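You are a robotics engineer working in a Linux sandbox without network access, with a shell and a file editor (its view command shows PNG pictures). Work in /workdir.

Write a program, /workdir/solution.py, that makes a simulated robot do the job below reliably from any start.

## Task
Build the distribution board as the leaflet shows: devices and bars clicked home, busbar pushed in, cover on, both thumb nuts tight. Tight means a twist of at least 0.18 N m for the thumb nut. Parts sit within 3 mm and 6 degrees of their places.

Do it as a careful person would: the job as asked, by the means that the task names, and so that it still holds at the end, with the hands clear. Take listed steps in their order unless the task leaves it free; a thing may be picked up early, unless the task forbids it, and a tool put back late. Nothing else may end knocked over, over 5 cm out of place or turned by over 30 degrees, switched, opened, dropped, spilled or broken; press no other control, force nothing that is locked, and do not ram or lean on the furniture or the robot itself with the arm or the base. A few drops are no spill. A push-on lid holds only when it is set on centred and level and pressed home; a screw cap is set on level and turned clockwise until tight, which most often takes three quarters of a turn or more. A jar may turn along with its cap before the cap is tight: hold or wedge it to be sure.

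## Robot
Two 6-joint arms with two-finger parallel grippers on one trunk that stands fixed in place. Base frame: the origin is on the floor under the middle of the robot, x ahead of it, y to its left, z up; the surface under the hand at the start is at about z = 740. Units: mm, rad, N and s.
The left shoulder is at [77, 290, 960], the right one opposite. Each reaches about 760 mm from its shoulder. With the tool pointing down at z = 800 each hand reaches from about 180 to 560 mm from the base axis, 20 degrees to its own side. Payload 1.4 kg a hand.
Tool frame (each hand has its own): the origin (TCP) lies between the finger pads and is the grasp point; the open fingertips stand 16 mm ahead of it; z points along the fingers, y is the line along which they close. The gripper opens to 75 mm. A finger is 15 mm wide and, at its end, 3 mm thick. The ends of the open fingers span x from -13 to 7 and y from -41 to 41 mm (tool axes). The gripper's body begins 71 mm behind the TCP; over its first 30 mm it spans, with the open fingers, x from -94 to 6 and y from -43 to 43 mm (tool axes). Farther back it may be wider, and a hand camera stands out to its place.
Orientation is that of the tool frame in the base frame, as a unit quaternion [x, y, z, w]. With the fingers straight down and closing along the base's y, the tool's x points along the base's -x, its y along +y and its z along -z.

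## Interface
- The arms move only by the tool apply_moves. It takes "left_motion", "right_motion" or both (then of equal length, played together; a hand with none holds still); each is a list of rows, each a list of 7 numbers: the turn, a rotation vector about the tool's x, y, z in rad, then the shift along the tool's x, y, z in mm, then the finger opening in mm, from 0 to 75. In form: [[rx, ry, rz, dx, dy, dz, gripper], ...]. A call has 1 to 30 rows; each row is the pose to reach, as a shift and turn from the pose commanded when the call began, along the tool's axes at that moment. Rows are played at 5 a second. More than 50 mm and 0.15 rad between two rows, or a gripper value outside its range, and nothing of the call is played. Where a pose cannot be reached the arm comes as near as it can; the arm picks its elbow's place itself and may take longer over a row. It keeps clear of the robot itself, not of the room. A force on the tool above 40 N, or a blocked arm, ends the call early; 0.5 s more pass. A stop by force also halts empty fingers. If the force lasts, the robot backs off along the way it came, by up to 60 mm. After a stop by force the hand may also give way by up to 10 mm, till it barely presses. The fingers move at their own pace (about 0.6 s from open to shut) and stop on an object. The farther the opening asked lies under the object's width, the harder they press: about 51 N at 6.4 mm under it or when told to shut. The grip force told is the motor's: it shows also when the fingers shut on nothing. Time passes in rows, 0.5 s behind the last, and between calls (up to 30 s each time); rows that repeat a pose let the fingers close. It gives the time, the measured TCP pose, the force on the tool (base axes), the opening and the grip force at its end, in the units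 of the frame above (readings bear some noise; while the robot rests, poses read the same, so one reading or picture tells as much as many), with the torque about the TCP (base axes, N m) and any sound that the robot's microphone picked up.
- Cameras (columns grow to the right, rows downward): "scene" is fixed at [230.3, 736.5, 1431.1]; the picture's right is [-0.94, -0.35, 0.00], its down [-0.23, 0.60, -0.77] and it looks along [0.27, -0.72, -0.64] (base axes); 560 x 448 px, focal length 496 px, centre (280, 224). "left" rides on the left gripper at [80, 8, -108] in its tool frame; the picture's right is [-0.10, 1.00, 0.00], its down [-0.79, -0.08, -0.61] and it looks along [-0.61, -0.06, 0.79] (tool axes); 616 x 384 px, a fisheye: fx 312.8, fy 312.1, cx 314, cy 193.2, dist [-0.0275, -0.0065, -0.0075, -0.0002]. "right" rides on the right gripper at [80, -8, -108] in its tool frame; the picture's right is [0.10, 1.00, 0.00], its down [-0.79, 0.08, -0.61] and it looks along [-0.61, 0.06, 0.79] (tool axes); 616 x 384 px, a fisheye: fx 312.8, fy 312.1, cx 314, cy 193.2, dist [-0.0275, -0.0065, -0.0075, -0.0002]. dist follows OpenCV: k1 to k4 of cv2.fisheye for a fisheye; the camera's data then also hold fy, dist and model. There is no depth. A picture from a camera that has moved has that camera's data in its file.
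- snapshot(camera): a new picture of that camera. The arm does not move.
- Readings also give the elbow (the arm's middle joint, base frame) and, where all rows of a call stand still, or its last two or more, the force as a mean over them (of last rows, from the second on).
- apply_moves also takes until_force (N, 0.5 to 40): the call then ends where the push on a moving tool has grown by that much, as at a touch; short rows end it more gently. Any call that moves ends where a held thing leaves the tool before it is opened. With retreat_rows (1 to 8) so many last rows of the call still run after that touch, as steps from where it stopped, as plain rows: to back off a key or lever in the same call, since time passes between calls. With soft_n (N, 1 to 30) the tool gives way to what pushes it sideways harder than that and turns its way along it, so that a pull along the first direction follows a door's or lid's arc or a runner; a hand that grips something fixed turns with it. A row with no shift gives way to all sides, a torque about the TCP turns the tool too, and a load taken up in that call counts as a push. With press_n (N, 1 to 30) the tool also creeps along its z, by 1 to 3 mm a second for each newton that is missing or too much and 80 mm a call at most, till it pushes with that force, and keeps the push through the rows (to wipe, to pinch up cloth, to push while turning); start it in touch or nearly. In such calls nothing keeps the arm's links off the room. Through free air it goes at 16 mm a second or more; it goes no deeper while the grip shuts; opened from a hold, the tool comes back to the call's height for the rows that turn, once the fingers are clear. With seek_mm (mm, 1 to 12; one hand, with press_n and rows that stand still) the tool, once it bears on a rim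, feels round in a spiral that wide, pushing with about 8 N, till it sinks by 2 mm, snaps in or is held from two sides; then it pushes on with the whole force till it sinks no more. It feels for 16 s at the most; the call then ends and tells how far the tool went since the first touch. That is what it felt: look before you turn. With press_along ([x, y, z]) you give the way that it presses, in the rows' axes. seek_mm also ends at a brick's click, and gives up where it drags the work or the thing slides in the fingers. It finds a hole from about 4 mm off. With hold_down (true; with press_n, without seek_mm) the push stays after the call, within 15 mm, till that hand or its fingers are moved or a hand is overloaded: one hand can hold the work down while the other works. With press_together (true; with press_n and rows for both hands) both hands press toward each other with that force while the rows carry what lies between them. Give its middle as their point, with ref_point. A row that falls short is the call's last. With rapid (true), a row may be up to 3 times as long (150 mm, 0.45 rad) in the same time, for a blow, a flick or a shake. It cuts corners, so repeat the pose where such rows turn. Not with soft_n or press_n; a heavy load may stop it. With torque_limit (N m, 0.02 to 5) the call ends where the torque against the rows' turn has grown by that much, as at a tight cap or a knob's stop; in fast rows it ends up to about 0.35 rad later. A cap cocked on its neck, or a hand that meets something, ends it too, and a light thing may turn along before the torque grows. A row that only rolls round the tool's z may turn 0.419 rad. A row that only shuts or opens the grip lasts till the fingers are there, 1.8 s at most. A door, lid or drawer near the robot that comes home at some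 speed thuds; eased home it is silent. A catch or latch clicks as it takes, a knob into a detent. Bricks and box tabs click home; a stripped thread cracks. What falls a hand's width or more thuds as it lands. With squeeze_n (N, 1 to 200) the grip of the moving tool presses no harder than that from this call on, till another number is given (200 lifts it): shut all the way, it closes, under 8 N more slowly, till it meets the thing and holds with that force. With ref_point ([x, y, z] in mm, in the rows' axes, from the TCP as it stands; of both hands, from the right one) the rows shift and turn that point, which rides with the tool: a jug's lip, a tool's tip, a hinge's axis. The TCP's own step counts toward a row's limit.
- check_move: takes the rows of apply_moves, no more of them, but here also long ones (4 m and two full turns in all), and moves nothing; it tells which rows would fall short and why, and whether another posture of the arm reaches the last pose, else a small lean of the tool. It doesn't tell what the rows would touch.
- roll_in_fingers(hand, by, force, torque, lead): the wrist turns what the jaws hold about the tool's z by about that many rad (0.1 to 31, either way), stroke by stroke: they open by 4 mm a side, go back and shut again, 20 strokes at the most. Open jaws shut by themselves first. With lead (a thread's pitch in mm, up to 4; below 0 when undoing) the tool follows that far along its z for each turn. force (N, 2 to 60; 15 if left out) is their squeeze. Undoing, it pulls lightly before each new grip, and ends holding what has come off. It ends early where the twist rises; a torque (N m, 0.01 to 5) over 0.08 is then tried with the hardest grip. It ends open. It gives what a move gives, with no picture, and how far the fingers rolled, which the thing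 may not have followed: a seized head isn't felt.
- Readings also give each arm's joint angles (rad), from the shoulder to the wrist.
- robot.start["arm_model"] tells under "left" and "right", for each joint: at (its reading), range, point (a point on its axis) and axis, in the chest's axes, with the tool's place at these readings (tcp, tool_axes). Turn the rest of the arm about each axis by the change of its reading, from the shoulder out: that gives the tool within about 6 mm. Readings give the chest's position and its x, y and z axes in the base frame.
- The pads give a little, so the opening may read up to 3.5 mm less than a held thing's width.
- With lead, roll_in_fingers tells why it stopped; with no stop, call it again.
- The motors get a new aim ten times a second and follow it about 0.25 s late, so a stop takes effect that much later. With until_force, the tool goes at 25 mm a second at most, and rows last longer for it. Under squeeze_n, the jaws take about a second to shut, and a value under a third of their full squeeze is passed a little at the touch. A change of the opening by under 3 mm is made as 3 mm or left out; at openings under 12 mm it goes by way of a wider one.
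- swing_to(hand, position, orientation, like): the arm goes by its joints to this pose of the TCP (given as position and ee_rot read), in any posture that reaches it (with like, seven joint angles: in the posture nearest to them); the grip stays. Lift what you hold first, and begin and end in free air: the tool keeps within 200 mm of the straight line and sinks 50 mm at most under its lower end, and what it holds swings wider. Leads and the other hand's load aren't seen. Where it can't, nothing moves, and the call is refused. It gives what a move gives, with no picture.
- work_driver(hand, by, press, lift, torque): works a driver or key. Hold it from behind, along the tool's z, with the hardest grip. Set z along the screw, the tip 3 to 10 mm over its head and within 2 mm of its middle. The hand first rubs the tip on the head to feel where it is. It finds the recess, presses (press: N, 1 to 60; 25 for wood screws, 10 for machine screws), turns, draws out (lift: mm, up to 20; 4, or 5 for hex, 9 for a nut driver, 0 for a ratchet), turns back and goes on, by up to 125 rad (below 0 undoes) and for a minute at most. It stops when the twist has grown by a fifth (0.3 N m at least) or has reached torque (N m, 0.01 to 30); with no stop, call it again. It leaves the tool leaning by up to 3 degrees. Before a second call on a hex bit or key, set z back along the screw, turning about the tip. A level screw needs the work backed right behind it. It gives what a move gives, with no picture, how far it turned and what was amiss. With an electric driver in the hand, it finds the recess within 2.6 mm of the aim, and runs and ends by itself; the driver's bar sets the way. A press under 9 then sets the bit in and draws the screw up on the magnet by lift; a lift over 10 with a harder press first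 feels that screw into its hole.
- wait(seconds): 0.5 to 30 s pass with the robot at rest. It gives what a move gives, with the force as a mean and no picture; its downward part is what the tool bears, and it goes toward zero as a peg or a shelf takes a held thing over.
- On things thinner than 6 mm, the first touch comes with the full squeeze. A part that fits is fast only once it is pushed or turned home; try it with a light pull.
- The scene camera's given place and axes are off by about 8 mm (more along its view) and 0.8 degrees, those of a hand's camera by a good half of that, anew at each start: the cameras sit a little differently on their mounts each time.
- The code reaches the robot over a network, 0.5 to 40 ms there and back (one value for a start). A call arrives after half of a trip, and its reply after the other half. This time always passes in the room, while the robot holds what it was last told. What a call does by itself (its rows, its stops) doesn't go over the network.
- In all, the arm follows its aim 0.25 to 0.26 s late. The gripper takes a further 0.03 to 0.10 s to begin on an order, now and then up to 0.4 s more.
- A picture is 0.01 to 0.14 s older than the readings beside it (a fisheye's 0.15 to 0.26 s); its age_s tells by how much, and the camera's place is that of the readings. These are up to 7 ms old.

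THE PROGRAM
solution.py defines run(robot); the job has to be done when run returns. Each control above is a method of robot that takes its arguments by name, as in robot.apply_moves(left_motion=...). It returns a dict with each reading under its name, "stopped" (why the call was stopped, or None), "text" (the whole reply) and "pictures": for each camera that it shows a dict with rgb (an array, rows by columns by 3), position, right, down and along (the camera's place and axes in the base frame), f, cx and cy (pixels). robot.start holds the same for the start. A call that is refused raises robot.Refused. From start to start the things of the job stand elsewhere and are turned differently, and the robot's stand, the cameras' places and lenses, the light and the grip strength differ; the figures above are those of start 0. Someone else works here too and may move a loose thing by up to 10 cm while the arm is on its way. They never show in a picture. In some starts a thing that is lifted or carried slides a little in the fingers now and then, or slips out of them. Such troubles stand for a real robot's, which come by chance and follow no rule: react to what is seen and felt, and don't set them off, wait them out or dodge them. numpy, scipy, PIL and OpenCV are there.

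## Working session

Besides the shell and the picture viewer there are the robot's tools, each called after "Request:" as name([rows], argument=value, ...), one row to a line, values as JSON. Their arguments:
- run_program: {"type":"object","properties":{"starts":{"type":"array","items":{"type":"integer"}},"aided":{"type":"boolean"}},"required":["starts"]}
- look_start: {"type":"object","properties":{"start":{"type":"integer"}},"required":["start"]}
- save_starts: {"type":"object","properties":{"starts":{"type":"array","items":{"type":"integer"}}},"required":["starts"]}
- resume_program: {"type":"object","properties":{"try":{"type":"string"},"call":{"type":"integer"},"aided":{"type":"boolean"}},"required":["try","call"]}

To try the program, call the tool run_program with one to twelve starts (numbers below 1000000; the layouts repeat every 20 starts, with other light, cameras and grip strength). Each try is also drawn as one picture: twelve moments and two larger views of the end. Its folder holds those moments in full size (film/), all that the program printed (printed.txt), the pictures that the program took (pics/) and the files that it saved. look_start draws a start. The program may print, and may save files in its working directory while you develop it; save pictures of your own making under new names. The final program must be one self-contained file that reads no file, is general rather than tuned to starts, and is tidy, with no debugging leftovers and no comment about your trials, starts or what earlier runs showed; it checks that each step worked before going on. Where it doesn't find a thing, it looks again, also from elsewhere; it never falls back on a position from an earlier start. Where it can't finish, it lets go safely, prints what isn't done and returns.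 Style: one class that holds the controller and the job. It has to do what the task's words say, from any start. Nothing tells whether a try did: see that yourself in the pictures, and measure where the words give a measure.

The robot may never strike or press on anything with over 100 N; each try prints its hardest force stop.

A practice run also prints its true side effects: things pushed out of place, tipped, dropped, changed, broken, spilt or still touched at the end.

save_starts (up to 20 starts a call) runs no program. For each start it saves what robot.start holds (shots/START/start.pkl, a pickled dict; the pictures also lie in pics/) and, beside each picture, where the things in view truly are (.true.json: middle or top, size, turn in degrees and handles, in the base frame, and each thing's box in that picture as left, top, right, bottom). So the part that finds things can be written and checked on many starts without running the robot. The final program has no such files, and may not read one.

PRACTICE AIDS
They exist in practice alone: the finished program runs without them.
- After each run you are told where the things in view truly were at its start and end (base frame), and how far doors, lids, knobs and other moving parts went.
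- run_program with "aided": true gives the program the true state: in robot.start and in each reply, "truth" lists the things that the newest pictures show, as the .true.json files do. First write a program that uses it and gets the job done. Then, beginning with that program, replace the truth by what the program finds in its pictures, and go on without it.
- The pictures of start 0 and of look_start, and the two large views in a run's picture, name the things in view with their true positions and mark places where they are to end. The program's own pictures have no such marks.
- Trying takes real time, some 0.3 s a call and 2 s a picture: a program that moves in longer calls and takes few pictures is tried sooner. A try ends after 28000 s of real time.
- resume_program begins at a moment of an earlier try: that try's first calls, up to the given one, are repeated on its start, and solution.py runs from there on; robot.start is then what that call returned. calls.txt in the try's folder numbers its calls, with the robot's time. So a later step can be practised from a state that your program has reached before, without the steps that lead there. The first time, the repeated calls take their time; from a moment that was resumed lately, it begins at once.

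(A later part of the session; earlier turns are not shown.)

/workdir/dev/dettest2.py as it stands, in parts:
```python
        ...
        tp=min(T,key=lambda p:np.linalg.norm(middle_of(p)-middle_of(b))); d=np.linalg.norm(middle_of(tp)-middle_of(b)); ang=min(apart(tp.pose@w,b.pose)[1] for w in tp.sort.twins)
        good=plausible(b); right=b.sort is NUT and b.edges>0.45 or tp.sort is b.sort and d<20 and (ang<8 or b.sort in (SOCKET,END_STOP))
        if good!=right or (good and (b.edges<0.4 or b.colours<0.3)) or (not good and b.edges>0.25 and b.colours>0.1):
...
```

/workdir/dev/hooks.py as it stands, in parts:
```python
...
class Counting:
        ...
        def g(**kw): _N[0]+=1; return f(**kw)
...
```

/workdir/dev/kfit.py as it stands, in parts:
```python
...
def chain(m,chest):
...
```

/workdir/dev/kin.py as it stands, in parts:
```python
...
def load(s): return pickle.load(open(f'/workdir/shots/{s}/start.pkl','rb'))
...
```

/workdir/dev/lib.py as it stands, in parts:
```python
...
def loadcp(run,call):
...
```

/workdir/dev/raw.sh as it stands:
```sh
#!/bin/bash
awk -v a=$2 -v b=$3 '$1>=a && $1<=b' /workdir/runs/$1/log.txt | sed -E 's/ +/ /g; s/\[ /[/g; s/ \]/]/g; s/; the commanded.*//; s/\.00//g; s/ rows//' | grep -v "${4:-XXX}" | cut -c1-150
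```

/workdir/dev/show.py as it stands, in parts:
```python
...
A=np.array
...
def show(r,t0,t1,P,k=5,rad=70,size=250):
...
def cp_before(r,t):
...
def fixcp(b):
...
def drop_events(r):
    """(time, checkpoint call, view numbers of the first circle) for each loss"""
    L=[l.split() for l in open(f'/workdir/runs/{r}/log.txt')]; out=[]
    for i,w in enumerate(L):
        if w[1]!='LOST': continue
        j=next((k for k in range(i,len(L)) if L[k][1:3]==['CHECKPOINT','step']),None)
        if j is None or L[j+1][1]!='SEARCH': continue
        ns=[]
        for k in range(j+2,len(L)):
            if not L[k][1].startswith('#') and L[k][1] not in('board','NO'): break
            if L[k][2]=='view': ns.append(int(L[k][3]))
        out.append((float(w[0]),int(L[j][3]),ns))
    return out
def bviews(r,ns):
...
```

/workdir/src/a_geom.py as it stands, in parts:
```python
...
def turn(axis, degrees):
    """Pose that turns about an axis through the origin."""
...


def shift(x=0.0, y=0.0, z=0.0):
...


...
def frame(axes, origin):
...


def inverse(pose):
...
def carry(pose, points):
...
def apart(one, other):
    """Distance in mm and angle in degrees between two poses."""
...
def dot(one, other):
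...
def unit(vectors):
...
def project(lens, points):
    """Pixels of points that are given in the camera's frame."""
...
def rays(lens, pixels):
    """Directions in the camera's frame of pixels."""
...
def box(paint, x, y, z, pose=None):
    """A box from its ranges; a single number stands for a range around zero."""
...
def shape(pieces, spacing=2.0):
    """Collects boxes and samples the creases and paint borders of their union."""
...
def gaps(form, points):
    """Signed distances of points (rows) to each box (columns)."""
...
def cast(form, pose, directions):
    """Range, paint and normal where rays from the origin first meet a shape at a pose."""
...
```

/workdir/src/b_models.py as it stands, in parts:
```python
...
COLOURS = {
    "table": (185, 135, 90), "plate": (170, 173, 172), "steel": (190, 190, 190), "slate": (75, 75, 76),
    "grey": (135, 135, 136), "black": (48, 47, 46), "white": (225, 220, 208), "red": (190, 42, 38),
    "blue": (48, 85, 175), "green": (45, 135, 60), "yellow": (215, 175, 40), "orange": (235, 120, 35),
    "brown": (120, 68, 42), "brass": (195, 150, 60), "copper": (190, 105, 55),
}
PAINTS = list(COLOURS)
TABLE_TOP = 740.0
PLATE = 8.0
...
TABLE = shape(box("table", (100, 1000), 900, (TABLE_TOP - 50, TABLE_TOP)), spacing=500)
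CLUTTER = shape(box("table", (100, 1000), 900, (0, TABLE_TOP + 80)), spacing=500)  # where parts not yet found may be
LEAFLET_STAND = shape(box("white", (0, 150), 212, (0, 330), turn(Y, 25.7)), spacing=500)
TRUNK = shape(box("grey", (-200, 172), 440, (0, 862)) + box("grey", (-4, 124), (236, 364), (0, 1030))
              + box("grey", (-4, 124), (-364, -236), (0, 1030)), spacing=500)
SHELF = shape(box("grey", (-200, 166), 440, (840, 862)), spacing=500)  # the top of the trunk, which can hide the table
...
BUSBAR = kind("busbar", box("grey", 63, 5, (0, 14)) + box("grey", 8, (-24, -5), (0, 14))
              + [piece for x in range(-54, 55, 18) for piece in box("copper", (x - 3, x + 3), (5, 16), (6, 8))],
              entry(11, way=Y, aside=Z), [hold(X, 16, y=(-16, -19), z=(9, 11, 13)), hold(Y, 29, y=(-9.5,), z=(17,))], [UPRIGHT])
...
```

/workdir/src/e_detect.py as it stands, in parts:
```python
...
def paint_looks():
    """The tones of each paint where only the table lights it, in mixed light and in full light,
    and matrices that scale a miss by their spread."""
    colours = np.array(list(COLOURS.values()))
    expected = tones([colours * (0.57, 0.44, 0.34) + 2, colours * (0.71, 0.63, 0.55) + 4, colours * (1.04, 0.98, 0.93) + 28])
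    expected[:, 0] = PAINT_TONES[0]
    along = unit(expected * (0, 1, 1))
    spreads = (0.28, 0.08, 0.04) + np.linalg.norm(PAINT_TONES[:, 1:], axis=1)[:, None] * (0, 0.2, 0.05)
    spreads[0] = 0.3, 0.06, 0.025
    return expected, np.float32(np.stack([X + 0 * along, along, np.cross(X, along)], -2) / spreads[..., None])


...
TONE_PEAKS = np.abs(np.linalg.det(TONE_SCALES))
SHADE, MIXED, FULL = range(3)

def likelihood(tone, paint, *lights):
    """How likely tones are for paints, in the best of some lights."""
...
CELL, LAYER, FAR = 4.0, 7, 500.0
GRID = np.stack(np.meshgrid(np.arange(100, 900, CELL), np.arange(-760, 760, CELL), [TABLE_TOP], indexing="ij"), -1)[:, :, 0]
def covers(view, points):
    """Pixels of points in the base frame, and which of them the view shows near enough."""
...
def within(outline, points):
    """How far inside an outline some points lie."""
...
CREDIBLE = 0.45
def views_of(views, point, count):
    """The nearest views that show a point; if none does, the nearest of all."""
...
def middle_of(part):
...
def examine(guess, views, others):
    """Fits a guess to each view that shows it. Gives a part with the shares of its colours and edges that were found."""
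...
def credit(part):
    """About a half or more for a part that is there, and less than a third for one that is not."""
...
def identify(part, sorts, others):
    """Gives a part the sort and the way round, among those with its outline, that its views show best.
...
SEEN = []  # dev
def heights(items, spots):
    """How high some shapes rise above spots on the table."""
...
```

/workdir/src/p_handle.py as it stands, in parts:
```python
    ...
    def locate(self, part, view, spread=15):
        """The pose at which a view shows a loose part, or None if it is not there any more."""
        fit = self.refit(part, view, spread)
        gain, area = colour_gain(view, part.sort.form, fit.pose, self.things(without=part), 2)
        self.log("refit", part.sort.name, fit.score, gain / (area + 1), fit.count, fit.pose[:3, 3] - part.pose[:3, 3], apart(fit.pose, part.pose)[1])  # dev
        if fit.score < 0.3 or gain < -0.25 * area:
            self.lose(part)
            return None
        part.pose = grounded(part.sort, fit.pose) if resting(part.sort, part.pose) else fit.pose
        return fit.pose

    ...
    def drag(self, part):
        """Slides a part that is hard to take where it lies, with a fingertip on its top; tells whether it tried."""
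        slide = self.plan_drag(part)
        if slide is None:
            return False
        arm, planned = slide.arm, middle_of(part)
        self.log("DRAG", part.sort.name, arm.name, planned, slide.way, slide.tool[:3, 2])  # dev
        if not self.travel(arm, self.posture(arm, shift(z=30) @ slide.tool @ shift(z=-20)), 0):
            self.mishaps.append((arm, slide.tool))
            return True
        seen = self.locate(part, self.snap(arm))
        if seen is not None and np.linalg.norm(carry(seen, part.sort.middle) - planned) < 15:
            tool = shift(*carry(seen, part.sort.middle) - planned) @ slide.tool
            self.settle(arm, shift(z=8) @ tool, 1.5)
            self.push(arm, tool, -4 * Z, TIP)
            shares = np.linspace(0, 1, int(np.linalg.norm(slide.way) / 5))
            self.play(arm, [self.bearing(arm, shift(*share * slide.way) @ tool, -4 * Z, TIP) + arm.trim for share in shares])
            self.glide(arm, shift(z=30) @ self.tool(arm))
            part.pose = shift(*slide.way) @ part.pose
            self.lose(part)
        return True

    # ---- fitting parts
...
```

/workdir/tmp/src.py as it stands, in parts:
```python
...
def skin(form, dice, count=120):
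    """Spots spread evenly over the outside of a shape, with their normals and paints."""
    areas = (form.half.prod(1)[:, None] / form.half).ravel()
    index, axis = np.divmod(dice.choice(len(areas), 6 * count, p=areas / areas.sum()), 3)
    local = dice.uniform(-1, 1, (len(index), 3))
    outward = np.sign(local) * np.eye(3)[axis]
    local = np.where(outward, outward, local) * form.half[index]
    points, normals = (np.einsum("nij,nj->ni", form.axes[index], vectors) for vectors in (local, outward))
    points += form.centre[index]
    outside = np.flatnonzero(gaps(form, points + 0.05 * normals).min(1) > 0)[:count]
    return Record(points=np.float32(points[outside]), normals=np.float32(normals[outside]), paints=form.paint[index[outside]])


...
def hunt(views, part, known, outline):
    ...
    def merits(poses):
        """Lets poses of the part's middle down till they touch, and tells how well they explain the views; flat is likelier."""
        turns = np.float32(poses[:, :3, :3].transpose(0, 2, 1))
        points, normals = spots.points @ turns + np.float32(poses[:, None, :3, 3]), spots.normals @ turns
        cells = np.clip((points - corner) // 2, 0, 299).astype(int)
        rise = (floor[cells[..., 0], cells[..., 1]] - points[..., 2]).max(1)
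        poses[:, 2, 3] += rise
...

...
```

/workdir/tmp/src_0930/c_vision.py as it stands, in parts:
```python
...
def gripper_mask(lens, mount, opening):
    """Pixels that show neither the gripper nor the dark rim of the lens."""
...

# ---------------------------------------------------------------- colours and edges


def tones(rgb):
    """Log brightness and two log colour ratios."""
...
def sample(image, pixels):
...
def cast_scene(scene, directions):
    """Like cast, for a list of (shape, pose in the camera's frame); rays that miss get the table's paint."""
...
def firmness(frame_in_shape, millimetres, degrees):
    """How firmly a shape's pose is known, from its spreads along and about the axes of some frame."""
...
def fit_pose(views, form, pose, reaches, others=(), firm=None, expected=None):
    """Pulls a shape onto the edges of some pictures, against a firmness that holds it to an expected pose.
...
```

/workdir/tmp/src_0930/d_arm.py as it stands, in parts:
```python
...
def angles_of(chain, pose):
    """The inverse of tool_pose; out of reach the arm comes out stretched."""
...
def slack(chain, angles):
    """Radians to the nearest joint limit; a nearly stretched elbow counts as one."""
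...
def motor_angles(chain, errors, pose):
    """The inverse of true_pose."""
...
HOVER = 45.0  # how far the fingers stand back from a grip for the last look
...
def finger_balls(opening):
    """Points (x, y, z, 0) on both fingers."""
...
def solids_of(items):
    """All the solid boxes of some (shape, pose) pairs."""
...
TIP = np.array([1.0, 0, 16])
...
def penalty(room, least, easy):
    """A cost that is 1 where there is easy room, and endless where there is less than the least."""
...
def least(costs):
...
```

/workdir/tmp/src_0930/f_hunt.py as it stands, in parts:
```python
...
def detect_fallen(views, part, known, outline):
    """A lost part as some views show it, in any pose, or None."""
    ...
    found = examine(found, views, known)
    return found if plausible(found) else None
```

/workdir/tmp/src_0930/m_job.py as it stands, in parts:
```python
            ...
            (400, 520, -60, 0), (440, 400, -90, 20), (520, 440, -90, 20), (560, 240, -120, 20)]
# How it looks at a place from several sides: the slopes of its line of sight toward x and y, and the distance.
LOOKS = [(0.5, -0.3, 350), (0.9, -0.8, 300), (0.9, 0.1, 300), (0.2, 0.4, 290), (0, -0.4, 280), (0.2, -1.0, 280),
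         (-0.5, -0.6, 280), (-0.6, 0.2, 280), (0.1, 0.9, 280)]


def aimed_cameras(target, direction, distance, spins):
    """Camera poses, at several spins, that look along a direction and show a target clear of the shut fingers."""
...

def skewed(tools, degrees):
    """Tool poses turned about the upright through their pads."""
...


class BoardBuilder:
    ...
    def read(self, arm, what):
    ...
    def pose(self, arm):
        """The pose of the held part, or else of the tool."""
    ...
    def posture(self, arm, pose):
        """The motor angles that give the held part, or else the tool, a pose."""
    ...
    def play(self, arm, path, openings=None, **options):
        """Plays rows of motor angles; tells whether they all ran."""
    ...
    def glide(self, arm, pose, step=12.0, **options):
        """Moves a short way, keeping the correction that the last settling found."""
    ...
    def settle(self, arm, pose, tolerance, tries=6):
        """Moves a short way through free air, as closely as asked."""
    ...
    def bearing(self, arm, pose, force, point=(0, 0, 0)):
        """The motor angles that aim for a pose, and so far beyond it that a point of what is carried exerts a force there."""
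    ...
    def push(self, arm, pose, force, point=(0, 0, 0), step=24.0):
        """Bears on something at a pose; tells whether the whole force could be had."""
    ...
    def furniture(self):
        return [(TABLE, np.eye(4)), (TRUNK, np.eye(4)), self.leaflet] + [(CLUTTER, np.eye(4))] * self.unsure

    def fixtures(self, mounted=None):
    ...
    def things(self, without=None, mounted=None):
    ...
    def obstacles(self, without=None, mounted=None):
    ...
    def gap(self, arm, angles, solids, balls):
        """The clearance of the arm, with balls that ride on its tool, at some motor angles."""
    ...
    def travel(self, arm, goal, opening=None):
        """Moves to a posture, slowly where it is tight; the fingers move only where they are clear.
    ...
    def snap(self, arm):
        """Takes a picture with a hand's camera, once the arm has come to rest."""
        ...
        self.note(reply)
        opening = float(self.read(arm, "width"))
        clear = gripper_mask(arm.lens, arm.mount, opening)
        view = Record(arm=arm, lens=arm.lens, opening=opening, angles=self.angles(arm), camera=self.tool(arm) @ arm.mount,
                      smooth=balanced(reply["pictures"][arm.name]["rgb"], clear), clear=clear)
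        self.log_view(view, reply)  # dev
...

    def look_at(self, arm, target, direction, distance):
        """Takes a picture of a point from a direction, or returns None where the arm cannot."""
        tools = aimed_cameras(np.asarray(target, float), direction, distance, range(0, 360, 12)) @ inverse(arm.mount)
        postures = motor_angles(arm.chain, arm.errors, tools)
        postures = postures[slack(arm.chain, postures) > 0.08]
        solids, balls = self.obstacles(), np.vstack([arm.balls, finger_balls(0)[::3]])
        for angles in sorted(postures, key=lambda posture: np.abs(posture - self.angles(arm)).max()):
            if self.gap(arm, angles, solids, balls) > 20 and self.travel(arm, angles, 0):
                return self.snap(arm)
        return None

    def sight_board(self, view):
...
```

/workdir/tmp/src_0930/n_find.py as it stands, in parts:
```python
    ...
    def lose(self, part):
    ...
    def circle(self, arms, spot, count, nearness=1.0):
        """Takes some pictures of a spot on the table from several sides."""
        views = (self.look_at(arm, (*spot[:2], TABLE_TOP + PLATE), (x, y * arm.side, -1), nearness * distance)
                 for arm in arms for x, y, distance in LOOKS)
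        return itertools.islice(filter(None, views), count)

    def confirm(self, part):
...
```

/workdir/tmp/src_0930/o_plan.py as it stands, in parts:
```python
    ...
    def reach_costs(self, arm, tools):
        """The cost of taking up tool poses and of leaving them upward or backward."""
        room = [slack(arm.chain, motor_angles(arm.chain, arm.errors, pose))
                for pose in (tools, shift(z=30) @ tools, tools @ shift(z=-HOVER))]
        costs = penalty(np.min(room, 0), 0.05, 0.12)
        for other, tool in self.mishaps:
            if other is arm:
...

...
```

```bash
cd /workdir && sed -i 's/return found if plausible(found) else None/return found if credit(found) > CREDIBLE else None/' src/f_hunt.py && sed -i 's/good=plausible(b)/good=credit(b)>CREDIBLE/; s/(good and (b.edges<0.4 or b.colours<0.[0-9]*)) or (not good and b.edges>0.2[0-9] and b.colours>0.1)/0.36<credit(b)<0.53/' dev/dettest.py dev/dettest2.py && cat > dev/mkhunt.py <<'E'
exec(open('/workdir/dev/show.py').read())
cases=[]
for r in ['033_start229','033_start222','033_start234','033_start236']:
    for t,call,ns in drop_events(r):
        b=fixcp(loadcp(r,call)[0]); vs=bviews(r,ns); p=b.lost[-1]
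        key={'main switch':'main switch','earth leakage breaker':'earth leakage breaker','busbar':'comb busbar','cover':'board cover'}.get(p.sort.name,'circuit breaker' if 'breaker' in p.sort.name else p.sort.name)
        kn=[carry(P,(f.low+f.high)/2) for f,P in b.things()]
        T=[x for v in vs for x in v.truth or [] if x['name']==key and min(np.linalg.norm(k-x['centre']) for k in kn)>12]
        if not T: print(r,t,p.sort.name,'no truth'); continue
        x=min(T,key=lambda x:np.linalg.norm(middle_of(p)[:2]-x['centre'][:2]))
        cases.append((r,t,call,ns,x['centre'],x['tilt']))
        print(len(cases)-1,r[-3:],t,p.sort.name,middle_of(p).round(),x['centre'],x['tilt'],'dist %.0f'%np.linalg.norm(middle_of(p)[:2]-x['centre'][:2]),'board',carry(inverse(b.board),x['centre']).round(),len(ns))
json.dump(cases,open('/workdir/tmp/huntcases.json','w'))
E
python dev/mkhunt.py
```

```text
0 229 322.8 busbar [ 520. -194.  866.] [603.0, -179.0, 749.0] 4 dist 84 board [148. 107.   1.] 2
1 229 619.0 earth bar [ 490. -158.  870.] [474.0, -227.0, 747.0] 90 dist 71 board [197. -22.  -1.] 2
033_start229 880.7 earth leakage breaker no truth
2 229 1053.1 yellow breaker [ 445.   25. 1040.] [368.0, -37.0, 749.0] 90 dist 99 board [   7. -129.    1.] 2
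3 229 1170.2 yellow breaker [307. 145. 854.] [337.0, -47.0, 749.0] 90 dist 195 board [  17. -160.    1.] 2
4 229 1302.5 blue breaker [491.  14. 905.] [651.0, 121.0, 776.0] 127 dist 192 board [-152.  154.   28.] 2
5 229 2737.6 blue breaker [ 398. -255.  913.] [317.0, -380.0, 749.0] 90 dist 149 board [ 351. -178.    1.] 2
6 222 186.4 busbar [557.  37. 869.] [604.0, -10.0, 747.0] 0 dist 66 board [-19. 113.  -1.] 3
7 222 432.4 earth bar [ 521. -154.  869.] [474.0, -223.0, 751.0] 60 dist 83 board [194. -18.   3.] 3
8 222 585.0 main switch [330. 273. 872.] [367.0, 254.0, 758.0] 90 dist 41 board [-284. -123.   10.] 3
9 222 713.9 earth leakage breaker [585. 353. 850.] [672.0, 201.0, 758.0] 90 dist 175 board [-230.  182.   10.] 2
10 222 739.8 earth leakage breaker [670. 210. 759.] [673.0, 202.0, 758.0] 90 dist 8 board [-231.  183.   10.] 1
11 222 830.8 yellow breaker [485. -14. 874.] [485.0, 10.0, 858.0] 0 dist 24 board [-39.  -6. 110.] 4
12 234 244.3 busbar [576. 142. 854.] [606.0, 146.0, 748.0] 2 dist 30 board [-125.  109.    0.] 3
13 234 448.8 earth bar [362. 146. 781.] [358.0, 131.0, 747.0] 90 dist 16 board [-108. -139.   -1.] 4
14 234 769.2 main switch [461. -66. 852.] [446.0, -85.0, 770.0] 87 dist 24 board [107. -49.  22.] 5
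15 234 1047.3 yellow breaker [593. 407. 875.] [638.0, 377.0, 777.0] 0 dist 54 board [-356.  140.   29.] 2
16 234 1164.2 blue breaker [ 499.  179. 1067.] [544.0, 212.0, 777.0] 0 dist 55 board [-190.   47.   29.] 3
17 234 1278.2 blue breaker [ 460.  113. 1070.] [542.0, 241.0, 749.0] 90 dist 152 board [-219.   45.    1.] 3
18 234 1380.3 black breaker [ 554.  324. 1020.] [634.0, 294.0, 749.0] 90 dist 85 board [-273.  137.    1.] 2
19 234 1631.8 end stop [404. -60. 847.] [360.0, -37.0, 745.0] 90 dist 50 board [  60. -136.   -3.] 5
20 234 1758.6 arrester cartridge [339. -39. 767.] [379.0, -96.0, 747.0] 90 dist 69 board [ 118. -116.   -1.] 5
21 234 1880.1 busbar [417.  11. 832.] [405.0, 8.0, 759.0] 43 dist 12 board [ 14. -91.  11.] 5
22 236 418.9 neutral bar [381. -32. 880.] [398.0, -113.0, 747.0] 90 dist 83 board [ 83. -95.  -1.] 6
23 236 607.7 earth bar [ 319. -393.  782.] [349.0, -385.0, 747.0] 90 dist 31 board [ 355. -144.   -1.] 2
24 236 730.5 main switch [326. 112. 884.] [300.0, 157.0, 777.0] 0 dist 52 board [-187. -193.   29.] 6
25 236 822.1 earth leakage breaker [593. 261. 859.] [610.0, 253.0, 758.0] 90 dist 19 board [-283.  117.   10.] 5
26 236 894.9 earth leakage breaker [342. 483. 912.] [252.0, 543.0, 758.0] 90 dist 109 board [-573. -240.   10.] 6
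27 236 1173.0 blue breaker [464. 125. 911.] [415.0, 171.0, 777.0] 0 dist 67 board [-201.  -78.   29.] 6
28 236 1259.5 green breaker [482. -65. 930.] [190.0, -192.0, 749.0] 90 dist 318 board [ 162. -303.    1.] 6
```

```bash
cd /workdir && sh dev/raw.sh 033_start229 1302 1366 | cut -c1-110 | head -40
```

```text
1302.5 #988 l 3 [490.1 12.5 935.7] err [0.1 -0.7 0.8] F [0.1 0. -0.4] w 0 g 39.40 
1302.5 LOST blue breaker 0.0 44.60
1303.2 #989 l 1 [490.4 13. 935.2] err [0.3 0.5 -0.5] F [-0.5 -0.1 -0.7] w 0 g 39.90 
1304.5 #990 l 2 [490.1 12.4 936.2] err [-0. -0.1 0.5] F [0.2 -0.7 -1.2] w 54.60 g 0.10 
1305.9 #991 l 4 [490. 34.9 971.4] err [0.4 -1. -2.5] F [-1.2 0.2 -0.8] w 54.60 g 0.20 
1305.9 CHECKPOINT step 991
1305.9 SEARCH 0 ['blue breaker']
1307.8 #992 l 7 [441.5 19.9 885.4] err [0.4 0.4 -0.7] F [1.1 -0.1 1.2] w 0 g 42.60 
1308.5 #993 l 1 [441.8 20.4 885.7] err [0.6 0.8 -0.4] F [-0.3 0. -0.1] w 0 g 42.40 
1308.5 #994 view 191 left
1312.1 #995 l 14 [252.4 468.2 974.4] err [1. 0.9 -1.5] F [-1.1 -0.7 -0.4] w 0 g 42.90 
1315.4 #996 r 14 [459.1 -20. 889.9] err [-2.3 0.7 -0.5] F [-1.8 -1.8 -1.6] w 0 g 41.10 
1316.2 #997 r 1 [459. -19.2 889.8] err [-2.4 1.5 -0.6] F [-1.1 -0.3 1.] w 0 g 40.80 
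1316.2 #998 view 192 right
1316.2 SEARCH 1 ['blue breaker']
1324.4 #999 r 14 [250.9 -468.6 971.8] err [2. 0.8 -3.] F [1.3 -0.9 0.4] w 0 g 41.20 
1327.6 #1000 l 13 [437.9 26.5 952.] err [-0.1 1. 2.] F [-1.7 1.7 -1.7] w 0 g 42.40 
1328.3 #1001 l 1 [437.9 26.3 952.4] err [-0.1 0.7 2.2] F [-1. 0.6 -0.6] w 0 g 42.50 
1328.3 #1002 view 193 left
1329.7 #1003 l 4 [428.3 45.6 878.8] err [2. -0.6 -1.1] F [0.8 -1.4 -0.3] w 0 g 42.10 
1330.4 #1004 l 1 [428. 45.5 878.4] err [1.5 -0.7 -1.5] F [0.9 -0.9 1.] w 0 g 42.50 
1330.4 #1005 view 194 left
1332.3 #1006 l 7 [414.6 -33. 897.1] err [0. 0.3 3.1] F [0.1 1.2 -0.5] w 0 g 42.90 
1333.0 #1007 l 1 [414.6 -32.8 897.1] err [0. 0.5 2.9] F [0.4 0.2 -0.9] w 0 g 42.40 
1333.0 #1008 view 195 left
1336.6 #1009 l 15 [493.5 59.6 869.8] err [0.4 -0.7 1.3] F [-1.3 0.1 0.5] w 0 g 42.10 
1337.3 #1010 l 1 [493.3 59.4 869.9] err [0.2 -0.9 1.3] F [0.3 0.2 0.3] w 0 g 42.20 
1337.3 #1011 view 196 left
1340.9 #1012 l 15 [280.3 99. 939.1] err [1.1 -1.1 0.4] F [0.5 -1. 0.8] w 0 g 41.90 
1341.6 #1013 l 1 [279. 100.1 938.3] err [-0.3 0. -0.4] F [-0.3 0.3 -1.5] w 0 g 42.90 
1342.3 #1014 l 1 [279.3 100.4 938.3] err [0. 0.3 -0.4] F [1. -0.8 -0.1] w 0 g 42.50 
1342.3 #1015 view 197 left
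1343.7 #1016 l 4 [280.7 258.3 937.1] err [1.3 -0. -0.6] F [1. 0. -0.3] w 0 g 42.20 
1344.4 #1017 l 1 [280.6 258.1 937.1] err [1.1 -0.2 -0.6] F [0.5 0. 0.1] w 0 g 42 
1344.4 #1018 view 198 left
1347.7 #1019 l 14 [518.3 159.9 939.7] err [-1.1 -0.7 1.2] F [2.3 1.1 -0.5] w 0 g 42.40 
1348.4 #1020 l 1 [518.7 160.6 939.8] err [-0.7 0. 1.3] F [0. 0.6 -0.3] w 0 g 42.40 
1348.4 #1021 view 199 left
1350.0 #1022 l 5 [558.1 359.5 939.2] err [-1.1 -0.5 2.] F [0. -0.7 -0.3] w 0 g 41.90 
1350.7 #1023 l 1 [558.1 359.9 938.9] err [-1.1 -0.1 1.6] F [-0.3 0.2 -0.1] w 0 g 42.20 
```

```bash
cd /workdir && python - <<'E'
def sub(f,a,b):
    s=open(f).read(); assert s.count(a)==1,(f,a,s.count(a)); open(f,'w').write(s.replace(a,b))
sub('src/m_job.py','''# How it looks at a place from several sides: the slopes of its line of sight toward x and y, and the distance.
LOOKS = [(0.5, -0.3, 350), (0.9, -0.8, 300), (0.9, 0.1, 300), (0.2, 0.4, 290), (0, -0.4, 280), (0.2, -1.0, 280),
         (-0.5, -0.6, 280), (-0.6, 0.2, 280), (0.1, 0.9, 280)]
''','''# How it looks at a place from several sides: the slopes of its line of sight, outward and sideways, and the distance.
LOOKS = [(0.6, 0.05, 350), (1.2, -0.1, 300), (0.65, 0.6, 300), (-0.1, 0.45, 290), (0.25, -0.3, 280), (0.75, -0.7, 280),
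         (0, -0.8, 280), (-0.6, -0.2, 280), (-0.45, 0.8, 280), (1.1, 0.8, 300), (0.9, -0.3, 280), (1.5, 0.3, 320)]
''')
sub('src/m_job.py','''        """Takes a picture of a point from a direction, or returns None where the arm cannot."""
        tools = aimed_cameras(np.asarray(target, float), direction, distance, range(0, 360, 12)) @ inverse(arm.mount)
        postures = motor_angles(arm.chain, arm.errors, tools)
        postures = postures[slack(arm.chain, postures) > 0.08]
        solids, balls = self.obstacles(), np.vstack([arm.balls, finger_balls(0)[::3]])
        for angles in sorted(postures, key=lambda posture: np.abs(posture - self.angles(arm)).max()):
            if self.gap(arm, angles, solids, balls) > 20 and self.travel(arm, angles, 0):
                return self.snap(arm)
        return None
''','''        """Takes a picture of a point from a direction, at a distance or somewhat more; returns None where the arm cannot."""
        solids, balls = self.obstacles(), np.vstack([arm.balls, finger_balls(0)[::3]])
        for extra in (0, 50, 100):
            cameras = aimed_cameras(np.asarray(target, float), direction, distance + extra, range(0, 360, 12))
            postures = motor_angles(arm.chain, arm.errors, cameras @ inverse(arm.mount))
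            postures = postures[(slack(arm.chain, postures) > 0.08) & ~behind_trunk(cameras[:, :3, 3], target)]
            for angles in sorted(postures, key=lambda posture: np.abs(posture - self.angles(arm)).max()):
                if self.gap(arm, angles, solids, balls) > 20 and self.travel(arm, angles, 0):
                    return self.snap(arm)
        return None
''')
sub('src/m_job.py','''def skewed(tools, degrees):''','''def behind_trunk(eyes, points):
    """Whether the top of the trunk hides points on the table."""
    edge, side, top = SHELF.high
    crossing = eyes + (points - eyes) * (eyes[..., 2:] - top) / np.maximum(eyes[..., 2:] - TABLE_TOP, 1)
    return (eyes[..., 2] > top) & (crossing[..., 0] < edge + 8) & (np.abs(crossing[..., 1]) < side)


def skewed(tools, degrees):''')
sub('src/m_job.py','''        opening = float(self.read(arm, "width"))
        clear = gripper_mask(arm.lens, arm.mount, opening)
        view = Record(arm=arm, lens=arm.lens, opening=opening, angles=self.angles(arm), camera=self.tool(arm) @ arm.mount,
''','''        opening, camera = float(self.read(arm, "width")), self.tool(arm) @ arm.mount
        clear = gripper_mask(arm.lens, arm.mount, opening) & trunk_mask(arm.lens, camera)
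        view = Record(arm=arm, lens=arm.lens, opening=opening, angles=self.angles(arm), camera=camera,
''')
sub('src/c_vision.py','''# ---------------------------------------------------------------- colours and edges
''','''def trunk_mask(lens, camera):
    """Pixels that do not show the top of the trunk."""
    coarse = 4 * np.indices(np.array(lens.size) // 4).T + 1.5
    reach = cast(SHELF, inverse(camera), rays(lens, coarse.reshape(-1, 2)))[0].reshape(coarse.shape[:2])
    return cv2.resize(np.uint8(np.isinf(reach)), lens.size, interpolation=cv2.INTER_NEAREST) > 0


# ---------------------------------------------------------------- colours and edges
''')
sub('src/n_find.py','''        views = (self.look_at(arm, (*spot[:2], TABLE_TOP + PLATE), (x, y * arm.side, -1), nearness * distance)
                 for arm in arms for x, y, distance in LOOKS)
        return itertools.islice(filter(None, views), count)
''','''        target = np.array([*spot[:2], TABLE_TOP + PLATE])
        headings = [(arm, unit((target - arm.chain.foot) * (1, 1, 0))) for arm in arms]
        views = (self.look_at(arm, target, x * outward + y * arm.side * np.cross(Z, outward) - Z, nearness * distance)
                 for arm, outward in headings for x, y, distance in LOOKS)
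        return itertools.islice(filter(None, views), count)
''')
sub('src/o_plan.py','''        """The cost of taking up tool poses and of leaving them upward or backward."""''','''        """The cost of taking up tool poses, of seeing them from before, and of leaving them upward or backward."""''')
sub('src/o_plan.py','''        costs = penalty(np.min(room, 0), 0.05, 0.12)
''','''        eyes = (tools @ (shift(z=-HOVER) @ arm.mount))[..., :3, 3]
        costs = penalty(np.min(room, 0), 0.05, 0.12) + 5 * behind_trunk(eyes, tools[..., :3, 3])
''')
sub('src/p_handle.py','''        if fit.score < 0.3 or gain < -0.25 * area:
''','''        if fit.count < 20:
            return part.pose
        if fit.score < 0.3 or gain < -0.25 * area:
''')
sub('src/p_handle.py','''"""The pose at which a view shows a loose part, or None if it is not there any more."""''','''"""The pose at which a view shows a loose part, or None if it is not there any more. A hidden part is taken on trust."""''')
sub('src/p_handle.py','''        if not self.travel(arm, self.posture(arm, shift(z=30) @ slide.tool @ shift(z=-20)), 0):
            self.mishaps.append((arm, slide.tool))
            return True
        seen = self.locate(part, self.snap(arm))
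        if seen is not None and np.linalg.norm(carry(seen, part.sort.middle) - planned) < 15:
            tool = shift(*carry(seen, part.sort.middle) - planned) @ slide.tool
            self.settle(arm, shift(z=8) @ tool, 1.5)
            self.push(arm, tool, -4 * Z, TIP)
            shares = np.linspace(0, 1, int(np.linalg.norm(slide.way) / 5))
            self.play(arm, [self.bearing(arm, shift(*share * slide.way) @ tool, -4 * Z, TIP) + arm.trim for share in shares])
            self.glide(arm, shift(z=30) @ self.tool(arm))
            part.pose = shift(*slide.way) @ part.pose
            self.lose(part)
        return True
''','''        arrived = self.travel(arm, self.posture(arm, shift(z=30) @ slide.tool @ shift(z=-20)), 0)
        seen = self.locate(part, self.snap(arm)) if arrived else None
        if seen is None or np.linalg.norm(carry(seen, part.sort.middle) - planned) > 15:
            self.mishaps.append((arm, slide.tool))
            return True
        tool = shift(*carry(seen, part.sort.middle) - planned) @ slide.tool
        self.settle(arm, shift(z=8) @ tool, 1.5)
        self.push(arm, tool, -4 * Z, TIP)
        shares = np.linspace(0, 1, int(np.linalg.norm(slide.way) / 5))
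        self.play(arm, [self.bearing(arm, shift(*share * slide.way) @ tool, -4 * Z, TIP) + arm.trim for share in shares])
        self.glide(arm, shift(z=30) @ self.tool(arm))
        part.pose = shift(*slide.way) @ part.pose
        self.lose(part)
        return True
''')
E
cat > tmp/s1.py <<'E'
exec(open('/workdir/dev/show.py').read())
b=fixcp(cp_before('033_start229',1306)); b.unsure=True; b.loose=[]
b.angles=lambda arm:angles_of(arm.chain,arm.aim); b.travel=lambda *a:True; b.snap=lambda arm:1
for x in (180,280,380,480,580,680,760):
    print(x,[ '%d+%d'%tuple(len(list(b.circle([a],np.array([x,y,740.]),20,0.8))) for a in b.arms) for y in range(-500,601,100)])
print([[k for k,(x,y,d) in enumerate(LOOKS) if b.look_at(a,b.board[:3,3],(lambda o:x*o+y*a.side*np.cross(Z,o)-Z)(unit((b.board[:3,3]-a.chain.foot)*(1,1,0))),d)] for a in b.arms])
E
python tmp/s1.py; grep -h " refit " runs/03[123]*/log.txt | awk '{for(i=3;i<=NF;i++) if($i ~ /^\[/){print $(i-1), $(i-3), $3,$4; break}}' | sort -n | head -8
```

```text
180 ['8+0', '4+0', '4+3', '3+4', '4+4', '3+3', '4+4', '4+3', '3+4', '0+4', '0+8', '0+8']
280 ['9+0', '8+4', '8+7', '8+7', '8+8', '8+8', '8+8', '8+8', '7+8', '4+8', '0+8', '0+10']
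380 ['10+1', '8+7', '8+7', '9+8', '10+9', '10+10', '9+10', '8+9', '7+8', '5+8', '1+10', '0+10']
480 ['10+0', '10+4', '10+7', '10+8', '10+8', '10+10', '8+10', '8+10', '7+10', '4+10', '0+10', '0+10']
580 ['8+0', '9+1', '10+5', '10+7', '8+8', '8+8', '8+8', '7+10', '5+9', '1+9', '0+8', '0+8']
680 ['8+0', '8+0', '8+3', '8+6', '8+7', '7+7', '7+8', '6+8', '3+8', '0+8', '0+8', '0+7']
760 ['7+0', '7+0', '7+0', '7+2', '7+5', '7+7', '5+7', '2+7', '0+7', '0+7', '0+7', '0+7']
[[0, 1, 2, 3, 4, 5, 6, 9, 10, 11], [0, 1, 2, 4, 5, 9, 10, 11]]
45.00 0.49 thumb nut
47.00 0.71 thumb nut
50.00 0.45 thumb nut
50.50 0.58 thumb nut
51.00 0.54 thumb nut
51.00 0.59 thumb nut
52.00 0.34 thumb nut
52.00 0.52 thumb nut
```

```bash
cd /workdir && python - <<'E'
def sub(f,a,b):
    s=open(f).read(); assert s.count(a)==1,(f,a,s.count(a)); open(f,'w').write(s.replace(a,b))
sub('dev/show.py',"if not L[k][1].startswith('#') and L[k][1] not in('board','NO'): break","if not L[k][1].startswith('#') and L[k][1] not in('board','NO','SEARCH'): break")
sub('dev/mkhunt.py',"x=min(T,key=lambda x:np.linalg.norm(middle_of(p)[:2]-x['centre'][:2]))","x=min(T,key=lambda x:np.linalg.norm(middle_of(p)[:2]-x['centre'][:2]))\n        if r[-3:]=='222' and t>830: ns=list(range(102,112)); x=dict(centre=[547,75,783],tilt=158)")
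sub('src/b_models.py','''# where parts not yet found may be
''','''# where parts not yet found may be
HEAP = shape(box("table", 130, 60, (0, 125)), spacing=500)  # where a part that fell on the board may be
''')
sub('src/m_job.py','''        return [(TABLE, np.eye(4)), (TRUNK, np.eye(4)), self.leaflet] + [(CLUTTER, np.eye(4))] * self.unsure
''','''        unknown = [(CLUTTER, np.eye(4))] + [(HEAP, self.board)] * bool(self.lost)
        return [(TABLE, np.eye(4)), (TRUNK, np.eye(4)), self.leaflet] + unknown * self.unsure
''')
E
python dev/mkhunt.py | awk '{print $1,$NF}' | tr '\n' ';'
cat > dev/hunttest.py <<'E'
exec(open('/workdir/dev/show.py').read())
import time
C=json.load(open('/workdir/tmp/huntcases.json'))
for k in map(int,sys.argv[1:]):
    r,t,call,ns,centre,tilt=C[k]; b=fixcp(loadcp(r,call)[0]); vs=bviews(r,ns); p=b.lost[-1]
    for v in vs: v.clear=v.clear&trunk_mask(v.lens,v.camera)
    SEEN.clear(); t0=time.time()
    f=detect_fallen(vs,p,[b.leaflet]+b.things(),b.outline)
    best=f or max(SEEN,key=lambda g:g.gain*g.edges); d=np.linalg.norm(middle_of(best)-centre)
    near=min(SEEN,key=lambda g:np.linalg.norm(middle_of(g)-centre))
    print(k,p.sort.name[:12],len(vs),'OK ' if f and d<13 else 'WRONG' if f else 'none','d %.0f e %.2f c %.2f tilt %.0f/%d'%(d,best.edges,best.colours,np.degrees(np.arccos(best.pose[2,2])),tilt),'| nearest d %.0f e %.2f c %.2f'%(np.linalg.norm(middle_of(near)-centre),near.edges,near.colours) if not (f and d<13) else '','%.0f s'%(time.time()-t0),flush=True)
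E
cat > dev/ht.sh <<'E'
cd /workdir; export OMP_NUM_THREADS=1 OPENBLAS_NUM_THREADS=1; (python dev/hunttest.py $1 > /tmp/o1 2>&1 &  python dev/hunttest.py $2 > /tmp/o2 2>&1; wait); cat /tmp/o1 /tmp/o2
E
sh dev/ht.sh "$(seq 0 13)" "$(seq 14 28)"
```

```text
0 2;1 2;033_start229 truth;2 15;3 2;4 15;5 2;6 3;7 3;8 3;9 2;10 1;11 10;12 16;13 4;14 18;15 2;16 3;17 3;18 2;19 5;20 5;21 5;22 6;23 2;24 6;25 5;26 6;27 6;28 6;0 busbar 2 OK  d 5 e 0.73 c 0.88 tilt 175/4  3 s
1 earth bar 2 OK  d 5 e 0.62 c 0.36 tilt 89/90  2 s
2 yellow break 15 OK  d 2 e 0.67 c 0.84 tilt 90/90  7 s
3 yellow break 2 OK  d 1 e 0.74 c 0.79 tilt 90/90  3 s
4 blue breaker 15 none d 14 e 0.27 c 0.31 tilt 171/127 | nearest d 9 e 0.24 c 0.17 8 s
5 blue breaker 2 OK  d 3 e 0.75 c 0.56 tilt 90/90  2 s
6 busbar 3 OK  d 3 e 0.76 c 0.89 tilt 179/0  4 s
7 earth bar 3 OK  d 2 e 0.70 c 0.25 tilt 60/60  3 s
8 main switch 3 OK  d 7 e 0.70 c 0.94 tilt 90/90  4 s
9 earth leakag 2 OK  d 5 e 0.63 c 0.78 tilt 90/90  2 s
10 earth leakag 1 OK  d 4 e 0.65 c 1.07 tilt 90/90  2 s
11 yellow break 10 none d 310 e 0.15 c -0.06 tilt 81/158 | nearest d 189 e 0.19 c -0.13 6 s
12 busbar 16 OK  d 3 e 0.69 c 0.93 tilt 178/2  8 s
13 earth bar 4 OK  d 3 e 0.66 c 0.48 tilt 90/90  4 s
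14 main switch 18 OK  d 2 e 0.74 c 0.31 tilt 87/87  9 s
15 yellow break 2 OK  d 7 e 0.52 c 0.71 tilt 0/0  3 s
16 blue breaker 3 OK  d 3 e 0.59 c 0.75 tilt 0/0  3 s
17 blue breaker 3 OK  d 3 e 0.69 c 0.92 tilt 90/90  4 s
18 black breake 2 OK  d 6 e 0.68 c 1.07 tilt 90/90  3 s
19 end stop 5 OK  d 2 e 0.54 c 0.69 tilt 89/90  5 s
20 arrester car 5 OK  d 2 e 0.70 c 0.56 tilt 89/90  5 s
21 busbar 5 none d 61 e 0.29 c 0.47 tilt 117/43 | nearest d 50 e 0.24 c 0.35 7 s
22 neutral bar 6 OK  d 4 e 0.66 c 0.48 tilt 89/90  5 s
23 earth bar 2 OK  d 3 e 0.63 c 0.46 tilt 90/90  2 s
24 main switch 6 OK  d 3 e 0.65 c 0.62 tilt 0/0  7 s
25 earth leakag 5 OK  d 3 e 0.69 c 0.83 tilt 90/90  7 s
26 earth leakag 6 OK  d 6 e 0.72 c 1.17 tilt 90/90  4 s
27 blue breaker 6 OK  d 4 e 0.70 c 0.61 tilt 0/0  7 s
28 green breake 6 OK  d 3 e 0.66 c 1.05 tilt 90/90  5 s
```

```bash
cd /workdir && cat > src/f_hunt.py <<'E'
# ---------------------------------------------------------------- finding a part that fell and may lie any way


def skin(form, dice, count=120):
    """Spots spread evenly over the outside of a shape, about its middle, with their normals and paints."""
    areas = (form.half.prod(1)[:, None] / form.half).ravel()
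    index, axis = np.divmod(dice.choice(len(areas), 6 * count, p=areas / areas.sum()), 3)
    local = dice.uniform(-1, 1, (len(index), 3))
    outward = np.sign(local) * np.eye(3)[axis]
    local = np.where(outward, outward, local) * form.half[index]
    points, normals = (np.einsum("nij,nj->ni", form.axes[index], vectors) for vectors in (local, outward))
    points += form.centre[index]
    outside = np.flatnonzero(gaps(form, points + 0.05 * normals).min(1) > 0)[:count]
    return Record(points=np.float32(points[outside] - (form.low + form.high) / 2), normals=np.float32(normals[outside]),
                  paints=form.paint[index[outside]])


def surprises(view, known, outline):
    """At every other pixel: the range of the known things, how much better than they each paint explains the colour,
    and where the table should be bare. The leaflet and what lies beyond the table may look any way."""
    tone = tones(view.smooth[::2, ::2])
    directions = rays(view.lens, np.stack(np.indices(tone.shape[:2])[::-1], -1).reshape(-1, 2) * 2)
    scene = known + [(TABLE, np.eye(4))]
    reach, paint, _, owner = cast_scene([(form, inverse(view.camera) @ pose) for form, pose in scene], directions)
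    modelled = (np.array([form is not LEAFLET_STAND for form, _ in scene] + [False])[owner] & view.clear[::2, ::2].ravel()
                & (within(outline, carry(view.camera, directions * np.minimum(reach, 2 * FAR)[:, None])) > 5))
    reach, paint, modelled = (values.reshape(tone.shape[:2]) for values in (reach, paint, modelled))
    chances = np.array([likelihood(tone, k, SHADE, MIXED, FULL) for k in range(len(PAINTS))])
    expected = np.max([np.maximum(chance, likelihood(tone, k, DIM)) * ndimage.maximum_filter(paint == k, 3)
                       for k, chance in enumerate(chances)], 0)
    return Record(view=view, tone=tone, reach=reach, gains=np.float32(np.log((chances + 2) / (expected + 2)) * modelled),
                  bare=ndimage.minimum_filter(modelled & (paint == 0), 7))


def odd_spots(views, known, outline):
    """Places where the table should be bare, but where the views agree on sharp edges; the clearest first."""
    votes, count = np.zeros(GRID.shape[:2]), np.ones(GRID.shape[:2])
    for picture in (surprises(view, known, outline) for view in views):
        change = np.linalg.norm(ndimage.morphological_gradient(picture.tone, (3, 3, 1)), axis=-1)
        sharp = picture.bare & (change > 0.15 + 1.5 * np.median(change))
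        pixels, shown = covers(picture.view, GRID + LAYER * Z)
        votes += shown * sample(np.float32(ndimage.maximum_filter(sharp, 5)), pixels / 2)
        count += shown * sample(np.float32(picture.bare), pixels / 2)
    oddness = ndimage.gaussian_filter(np.minimum(votes / count, 1), 2)
    while oddness.max() > 0.35:
        spot = GRID[least(-oddness)]
        print("odd", spot, oddness.max())  # dev
        yield spot
        oddness[np.linalg.norm(GRID - spot, axis=-1) < 70] = 0


def hunt(pictures, sort, last, known):
    """Likely poses of a part that lies on or among known things, from a pose near which its middle may be."""
    dice = np.random.default_rng(int(pictures[0].reach.min()))
    spots, corner = skin(sort.form, dice), np.array([*last[:2, 3] - 300, TABLE_TOP])
    floor = TABLE_TOP + heights(known, corner + 2 * np.indices((300, 300, 1)).reshape(3, -1).T).reshape(300, 300)

    def merits(poses):
        """Lets poses of the part's middle down till they touch, and tells how well they explain the views; flat is likelier."""
        turns = np.float32(poses[:, :3, :3].transpose(0, 2, 1))
        points, normals = spots.points @ turns + np.float32(poses[:, None, :3, 3]), spots.normals @ turns
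        cells = np.clip((points - corner) // 2, 0, 299).astype(int)
        rise = (floor[cells[..., 0], cells[..., 1]] - points[..., 2]).max(1)
        poses[:, 2, 3] += rise
        points[..., 2] += rise[:, None]
        total = 0
        for picture in pictures:
            sight = points - np.float32(picture.view.camera[:3, 3])
            reach = np.linalg.norm(sight, axis=-1)
            pixels = np.round(project(picture.view.lens, sight @ np.float32(picture.view.camera[:3, :3])) / 2).astype(int)
            row, column = (np.clip(pixels[..., 1 - k], 0, picture.reach.shape[k] - 1) for k in (0, 1))
            facing = np.maximum(-dot(normals, sight), 0) / reach * (reach < picture.reach[row, column] + 8)
            total += (facing * picture.gains[spots.paints, row, column]).mean(1)
        return total / len(pictures) + FLAT * (poses[:, 2, :3] ** 6).max(1)

    def scattered(poses, count, millimetres, radians):
        poses = np.repeat(poses, count, 0)
        steps = dice.normal(size=(len(poses), 5)) * (np.arange(len(poses)) % count > 0)[:, None]
        poses[:, :2, 3] += millimetres * steps[:, :2]
        poses[:, :3, :3] = Rotation.from_rotvec(radians * steps[:, 2:]).as_matrix() @ poses[:, :3, :3]
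        return poses

    def best(poses, count):
        return poses[merits(poses).argsort()[::-1][:count]]

    poses = best(np.vstack([scattered(last[None], 4000, millimetres, 3) for millimetres in (30, 90)]), 100)
    for millimetres in (15, 8):
        poses = best(scattered(poses, 40, millimetres, 3), 100)
    poses = np.vstack([poses[:30], best(scattered(last[None], 2000, 20, 0.25), 6)])
    for scale in 0.78 ** np.arange(12):
        families = scattered(poses, 60, 7 * scale, 0.45 * scale)
        poses = families[merits(families).reshape(-1, 60).argmax(1) + 60 * np.arange(len(poses))]
    poses, chosen = best(poses, len(poses)), []
    HUNT[:] = merits, poses  # dev
    level = np.array([frame(stance[:3, :3], poses[0, :3, 3]) for stance in sort.stances])
    for pose in np.vstack([best(level, 3), poses]) @ shift(*-sort.middle):
        if not any(np.less(apart(pose @ twin, other), (8, 20)).all() for other in chosen for twin in sort.twins):
            chosen.append(pose)
    return chosen[:10]
HUNT = []; FLAT = 0.2  # dev


def detect_fallen(views, sorts, last, known, outline):
    """A part of one of some sorts that lies, in any pose, near a pose where its middle may be, or None."""
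    pictures = [surprises(view, known, outline) for view in views_of(views, last[:3, 3] * (1, 1, 0) + TABLE_TOP * Z, 6)]
    guesses = []
    for sort in {sort.name: sort for sort in sorts}.values():
        for pose in hunt(pictures, sort, last, known):
            fit = fit_pose(views_of(views, carry(pose, sort.middle), 6), sort.form, pose, (8, 6, 4, 3, 3), known,
                           firmness(shift(*sort.middle), 5, 10))
            guesses.append(examine(Record(sort=sort, pose=fit.pose), views, known))
    SEEN.extend(guesses)  # dev
    solids = solids_of(known + [(TABLE, np.eye(4))])
    found = max(guesses, key=lambda guess: guess.gain * guess.edges
                * (gaps(solids, carry(guess.pose, guess.sort.form.points[::3])).min() > -4))
    identify(found, sorts, known)
    if found.sort is BUSBAR and found.pose[2, 2] < 0:  # it looks the same from above and below
        found.pose = found.pose @ shift(z=BUSBAR.form.high[2]) @ turn(Y, 180)
    found = examine(found, views, known)
    return found if credit(found) > CREDIBLE else None
E
python - <<'E'
def sub(f,a,b):
    s=open(f).read(); assert s.count(a)==1,(f,a,s.count(a)); open(f,'w').write(s.replace(a,b))
sub('src/e_detect.py','''    """The tones of each paint where only the table lights it, in mixed light and in full light,
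    and matrices that scale a miss by their spread."""
    colours = np.array(list(COLOURS.values()))
    expected = tones([colours * (0.57, 0.44, 0.34) + 2, colours * (0.71, 0.63, 0.55) + 4, colours * (1.04, 0.98, 0.93) + 28])
''','''    """The tones of each paint in a dim corner, where only the table lights it, in mixed light and in full light,
    and matrices that scale a miss by their spread."""
    colours = np.array(list(COLOURS.values()))
    expected = tones([colours * (0.41, 0.39, 0.37), colours * (0.57, 0.44, 0.34) + 2, colours * (0.71, 0.63, 0.55) + 4,
                      colours * (1.04, 0.98, 0.93) + 28])
''')
sub('src/e_detect.py','SHADE, MIXED, FULL = range(3)','DIM, SHADE, MIXED, FULL = range(4)')
sub('dev/hunttest.py','f=detect_fallen(vs,p,[b.leaflet]+b.things(),b.outline)','f=detect_fallen(vs,[p.sort],p.pose@shift(*p.sort.middle),[b.leaflet]+b.things(),b.outline)')
E
cat > tmp/s1.py <<'E'
exec(open('/workdir/dev/show.py').read())
C=json.load(open('/workdir/tmp/huntcases.json'))
for k in (21,4,11):
    r,t,call,ns,centre,tilt=C[k]; b=fixcp(loadcp(r,call)[0]); vs=bviews(r,ns); p=b.lost[-1]; known=[b.leaflet]+b.things()
    sort=p.sort
    R={21:[b.board[:3,:3]@turn(X,43)[:3,:3]],4:[(turn(Z,y)@turn(X,s*127))[:3,:3] for y in (-93,87) for s in (1,-1)],11:[(turn(Z,y)@turn(X,s*158))[:3,:3] for y in (3,183,93,-87) for s in (1,-1)]}[k]
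    gs=[examine(Record(sort=sort,pose=fit_pose(views_of(vs,A(centre),6),sort.form,frame(m,centre)@shift(*-sort.middle),(8,6,4,3,3),known,firmness(shift(*sort.middle),5,10)).pose),vs,known) for m in R]
    g=max(gs,key=lambda g:g.edges); print(k,'true e %.2f c %.2f gain %.0f'%(g.edges,g.colours,g.gain),middle_of(g))
    pickle.dump(g.pose,open('/workdir/tmp/true%d.pkl'%k,'wb'))
    list(odd_spots(vs,known,b.outline))
    last=p.pose@shift(*sort.middle) if k!=4 else shift(*centre)
    SEEN.clear(); f=detect_fallen(vs,[sort],last,known,b.outline)
    merits,poses=HUNT; T=(g.pose@shift(*sort.middle))[None].copy()
    print(' merit true',merits(T),T[0,:3,3],'best',merits(poses[:6]),poses[:3,:3,3].round(),f and (middle_of(f),f.edges,f.colours))
E
python tmp/s1.py
```

```text
21 true e 0.70 c 0.42 gain 928 [404.79   9.12 759.03]
odd [392.   8. 740.] 0.6919801254846158
 merit true [0.43] [404.79   9.12 756.16] best [0.61 0.56 0.56 0.56 0.56 0.55] [[405.  10. 760.]
 [402.  10. 764.]
 [402.  10. 763.]] (array([404.56,   9.09, 759.35]), np.float64(0.6990296744266172), np.float64(0.4181208819628172))
4 true e 0.64 c 0.47 gain 974 [655.16 122.   774.98]
odd [680. 128. 740.] 0.9445927900674314
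odd [272. -92. 740.] 0.7885534296397354
odd [ 660. -224.  740.] 0.6921097080281171
odd [380. 336. 740.] 0.6789975345168543
odd [404. 236. 740.] 0.6550968405025687
odd [532. 300. 740.] 0.6071226954762269
odd [ 736. -256.  740.] 0.5739291664178956
 merit true [0.32] [655.16 122.   775.29] best [0.56 0.55 0.55 0.55 0.54 0.54] [[686. 121. 770.]
 [685. 119. 768.]
 [683. 118. 767.]] (array([654.98, 121.85, 775.05]), np.float64(0.6429058218302833), np.float64(0.46580501626443965))
11 true e 0.17 c 0.10 gain 220 [543.31  78.1  782.23]
odd [620. 168. 740.] 0.5938438778171741
odd [592.  68. 740.] 0.4761640384540974
odd [420. 296. 740.] 0.36905612107449914
odd [668. -16. 740.] 0.3682059221782181
 merit true [0.23] [543.31  78.1  784.61] best [0.43 0.42 0.41 0.41 0.36 0.32] [[542.  69. 782.]
 [543.  69. 781.]
 [541.  72. 781.]] (array([542.55,  76.99, 784.31]), np.float64(0.5056326971121069), np.float64(0.37159954688075814))
```

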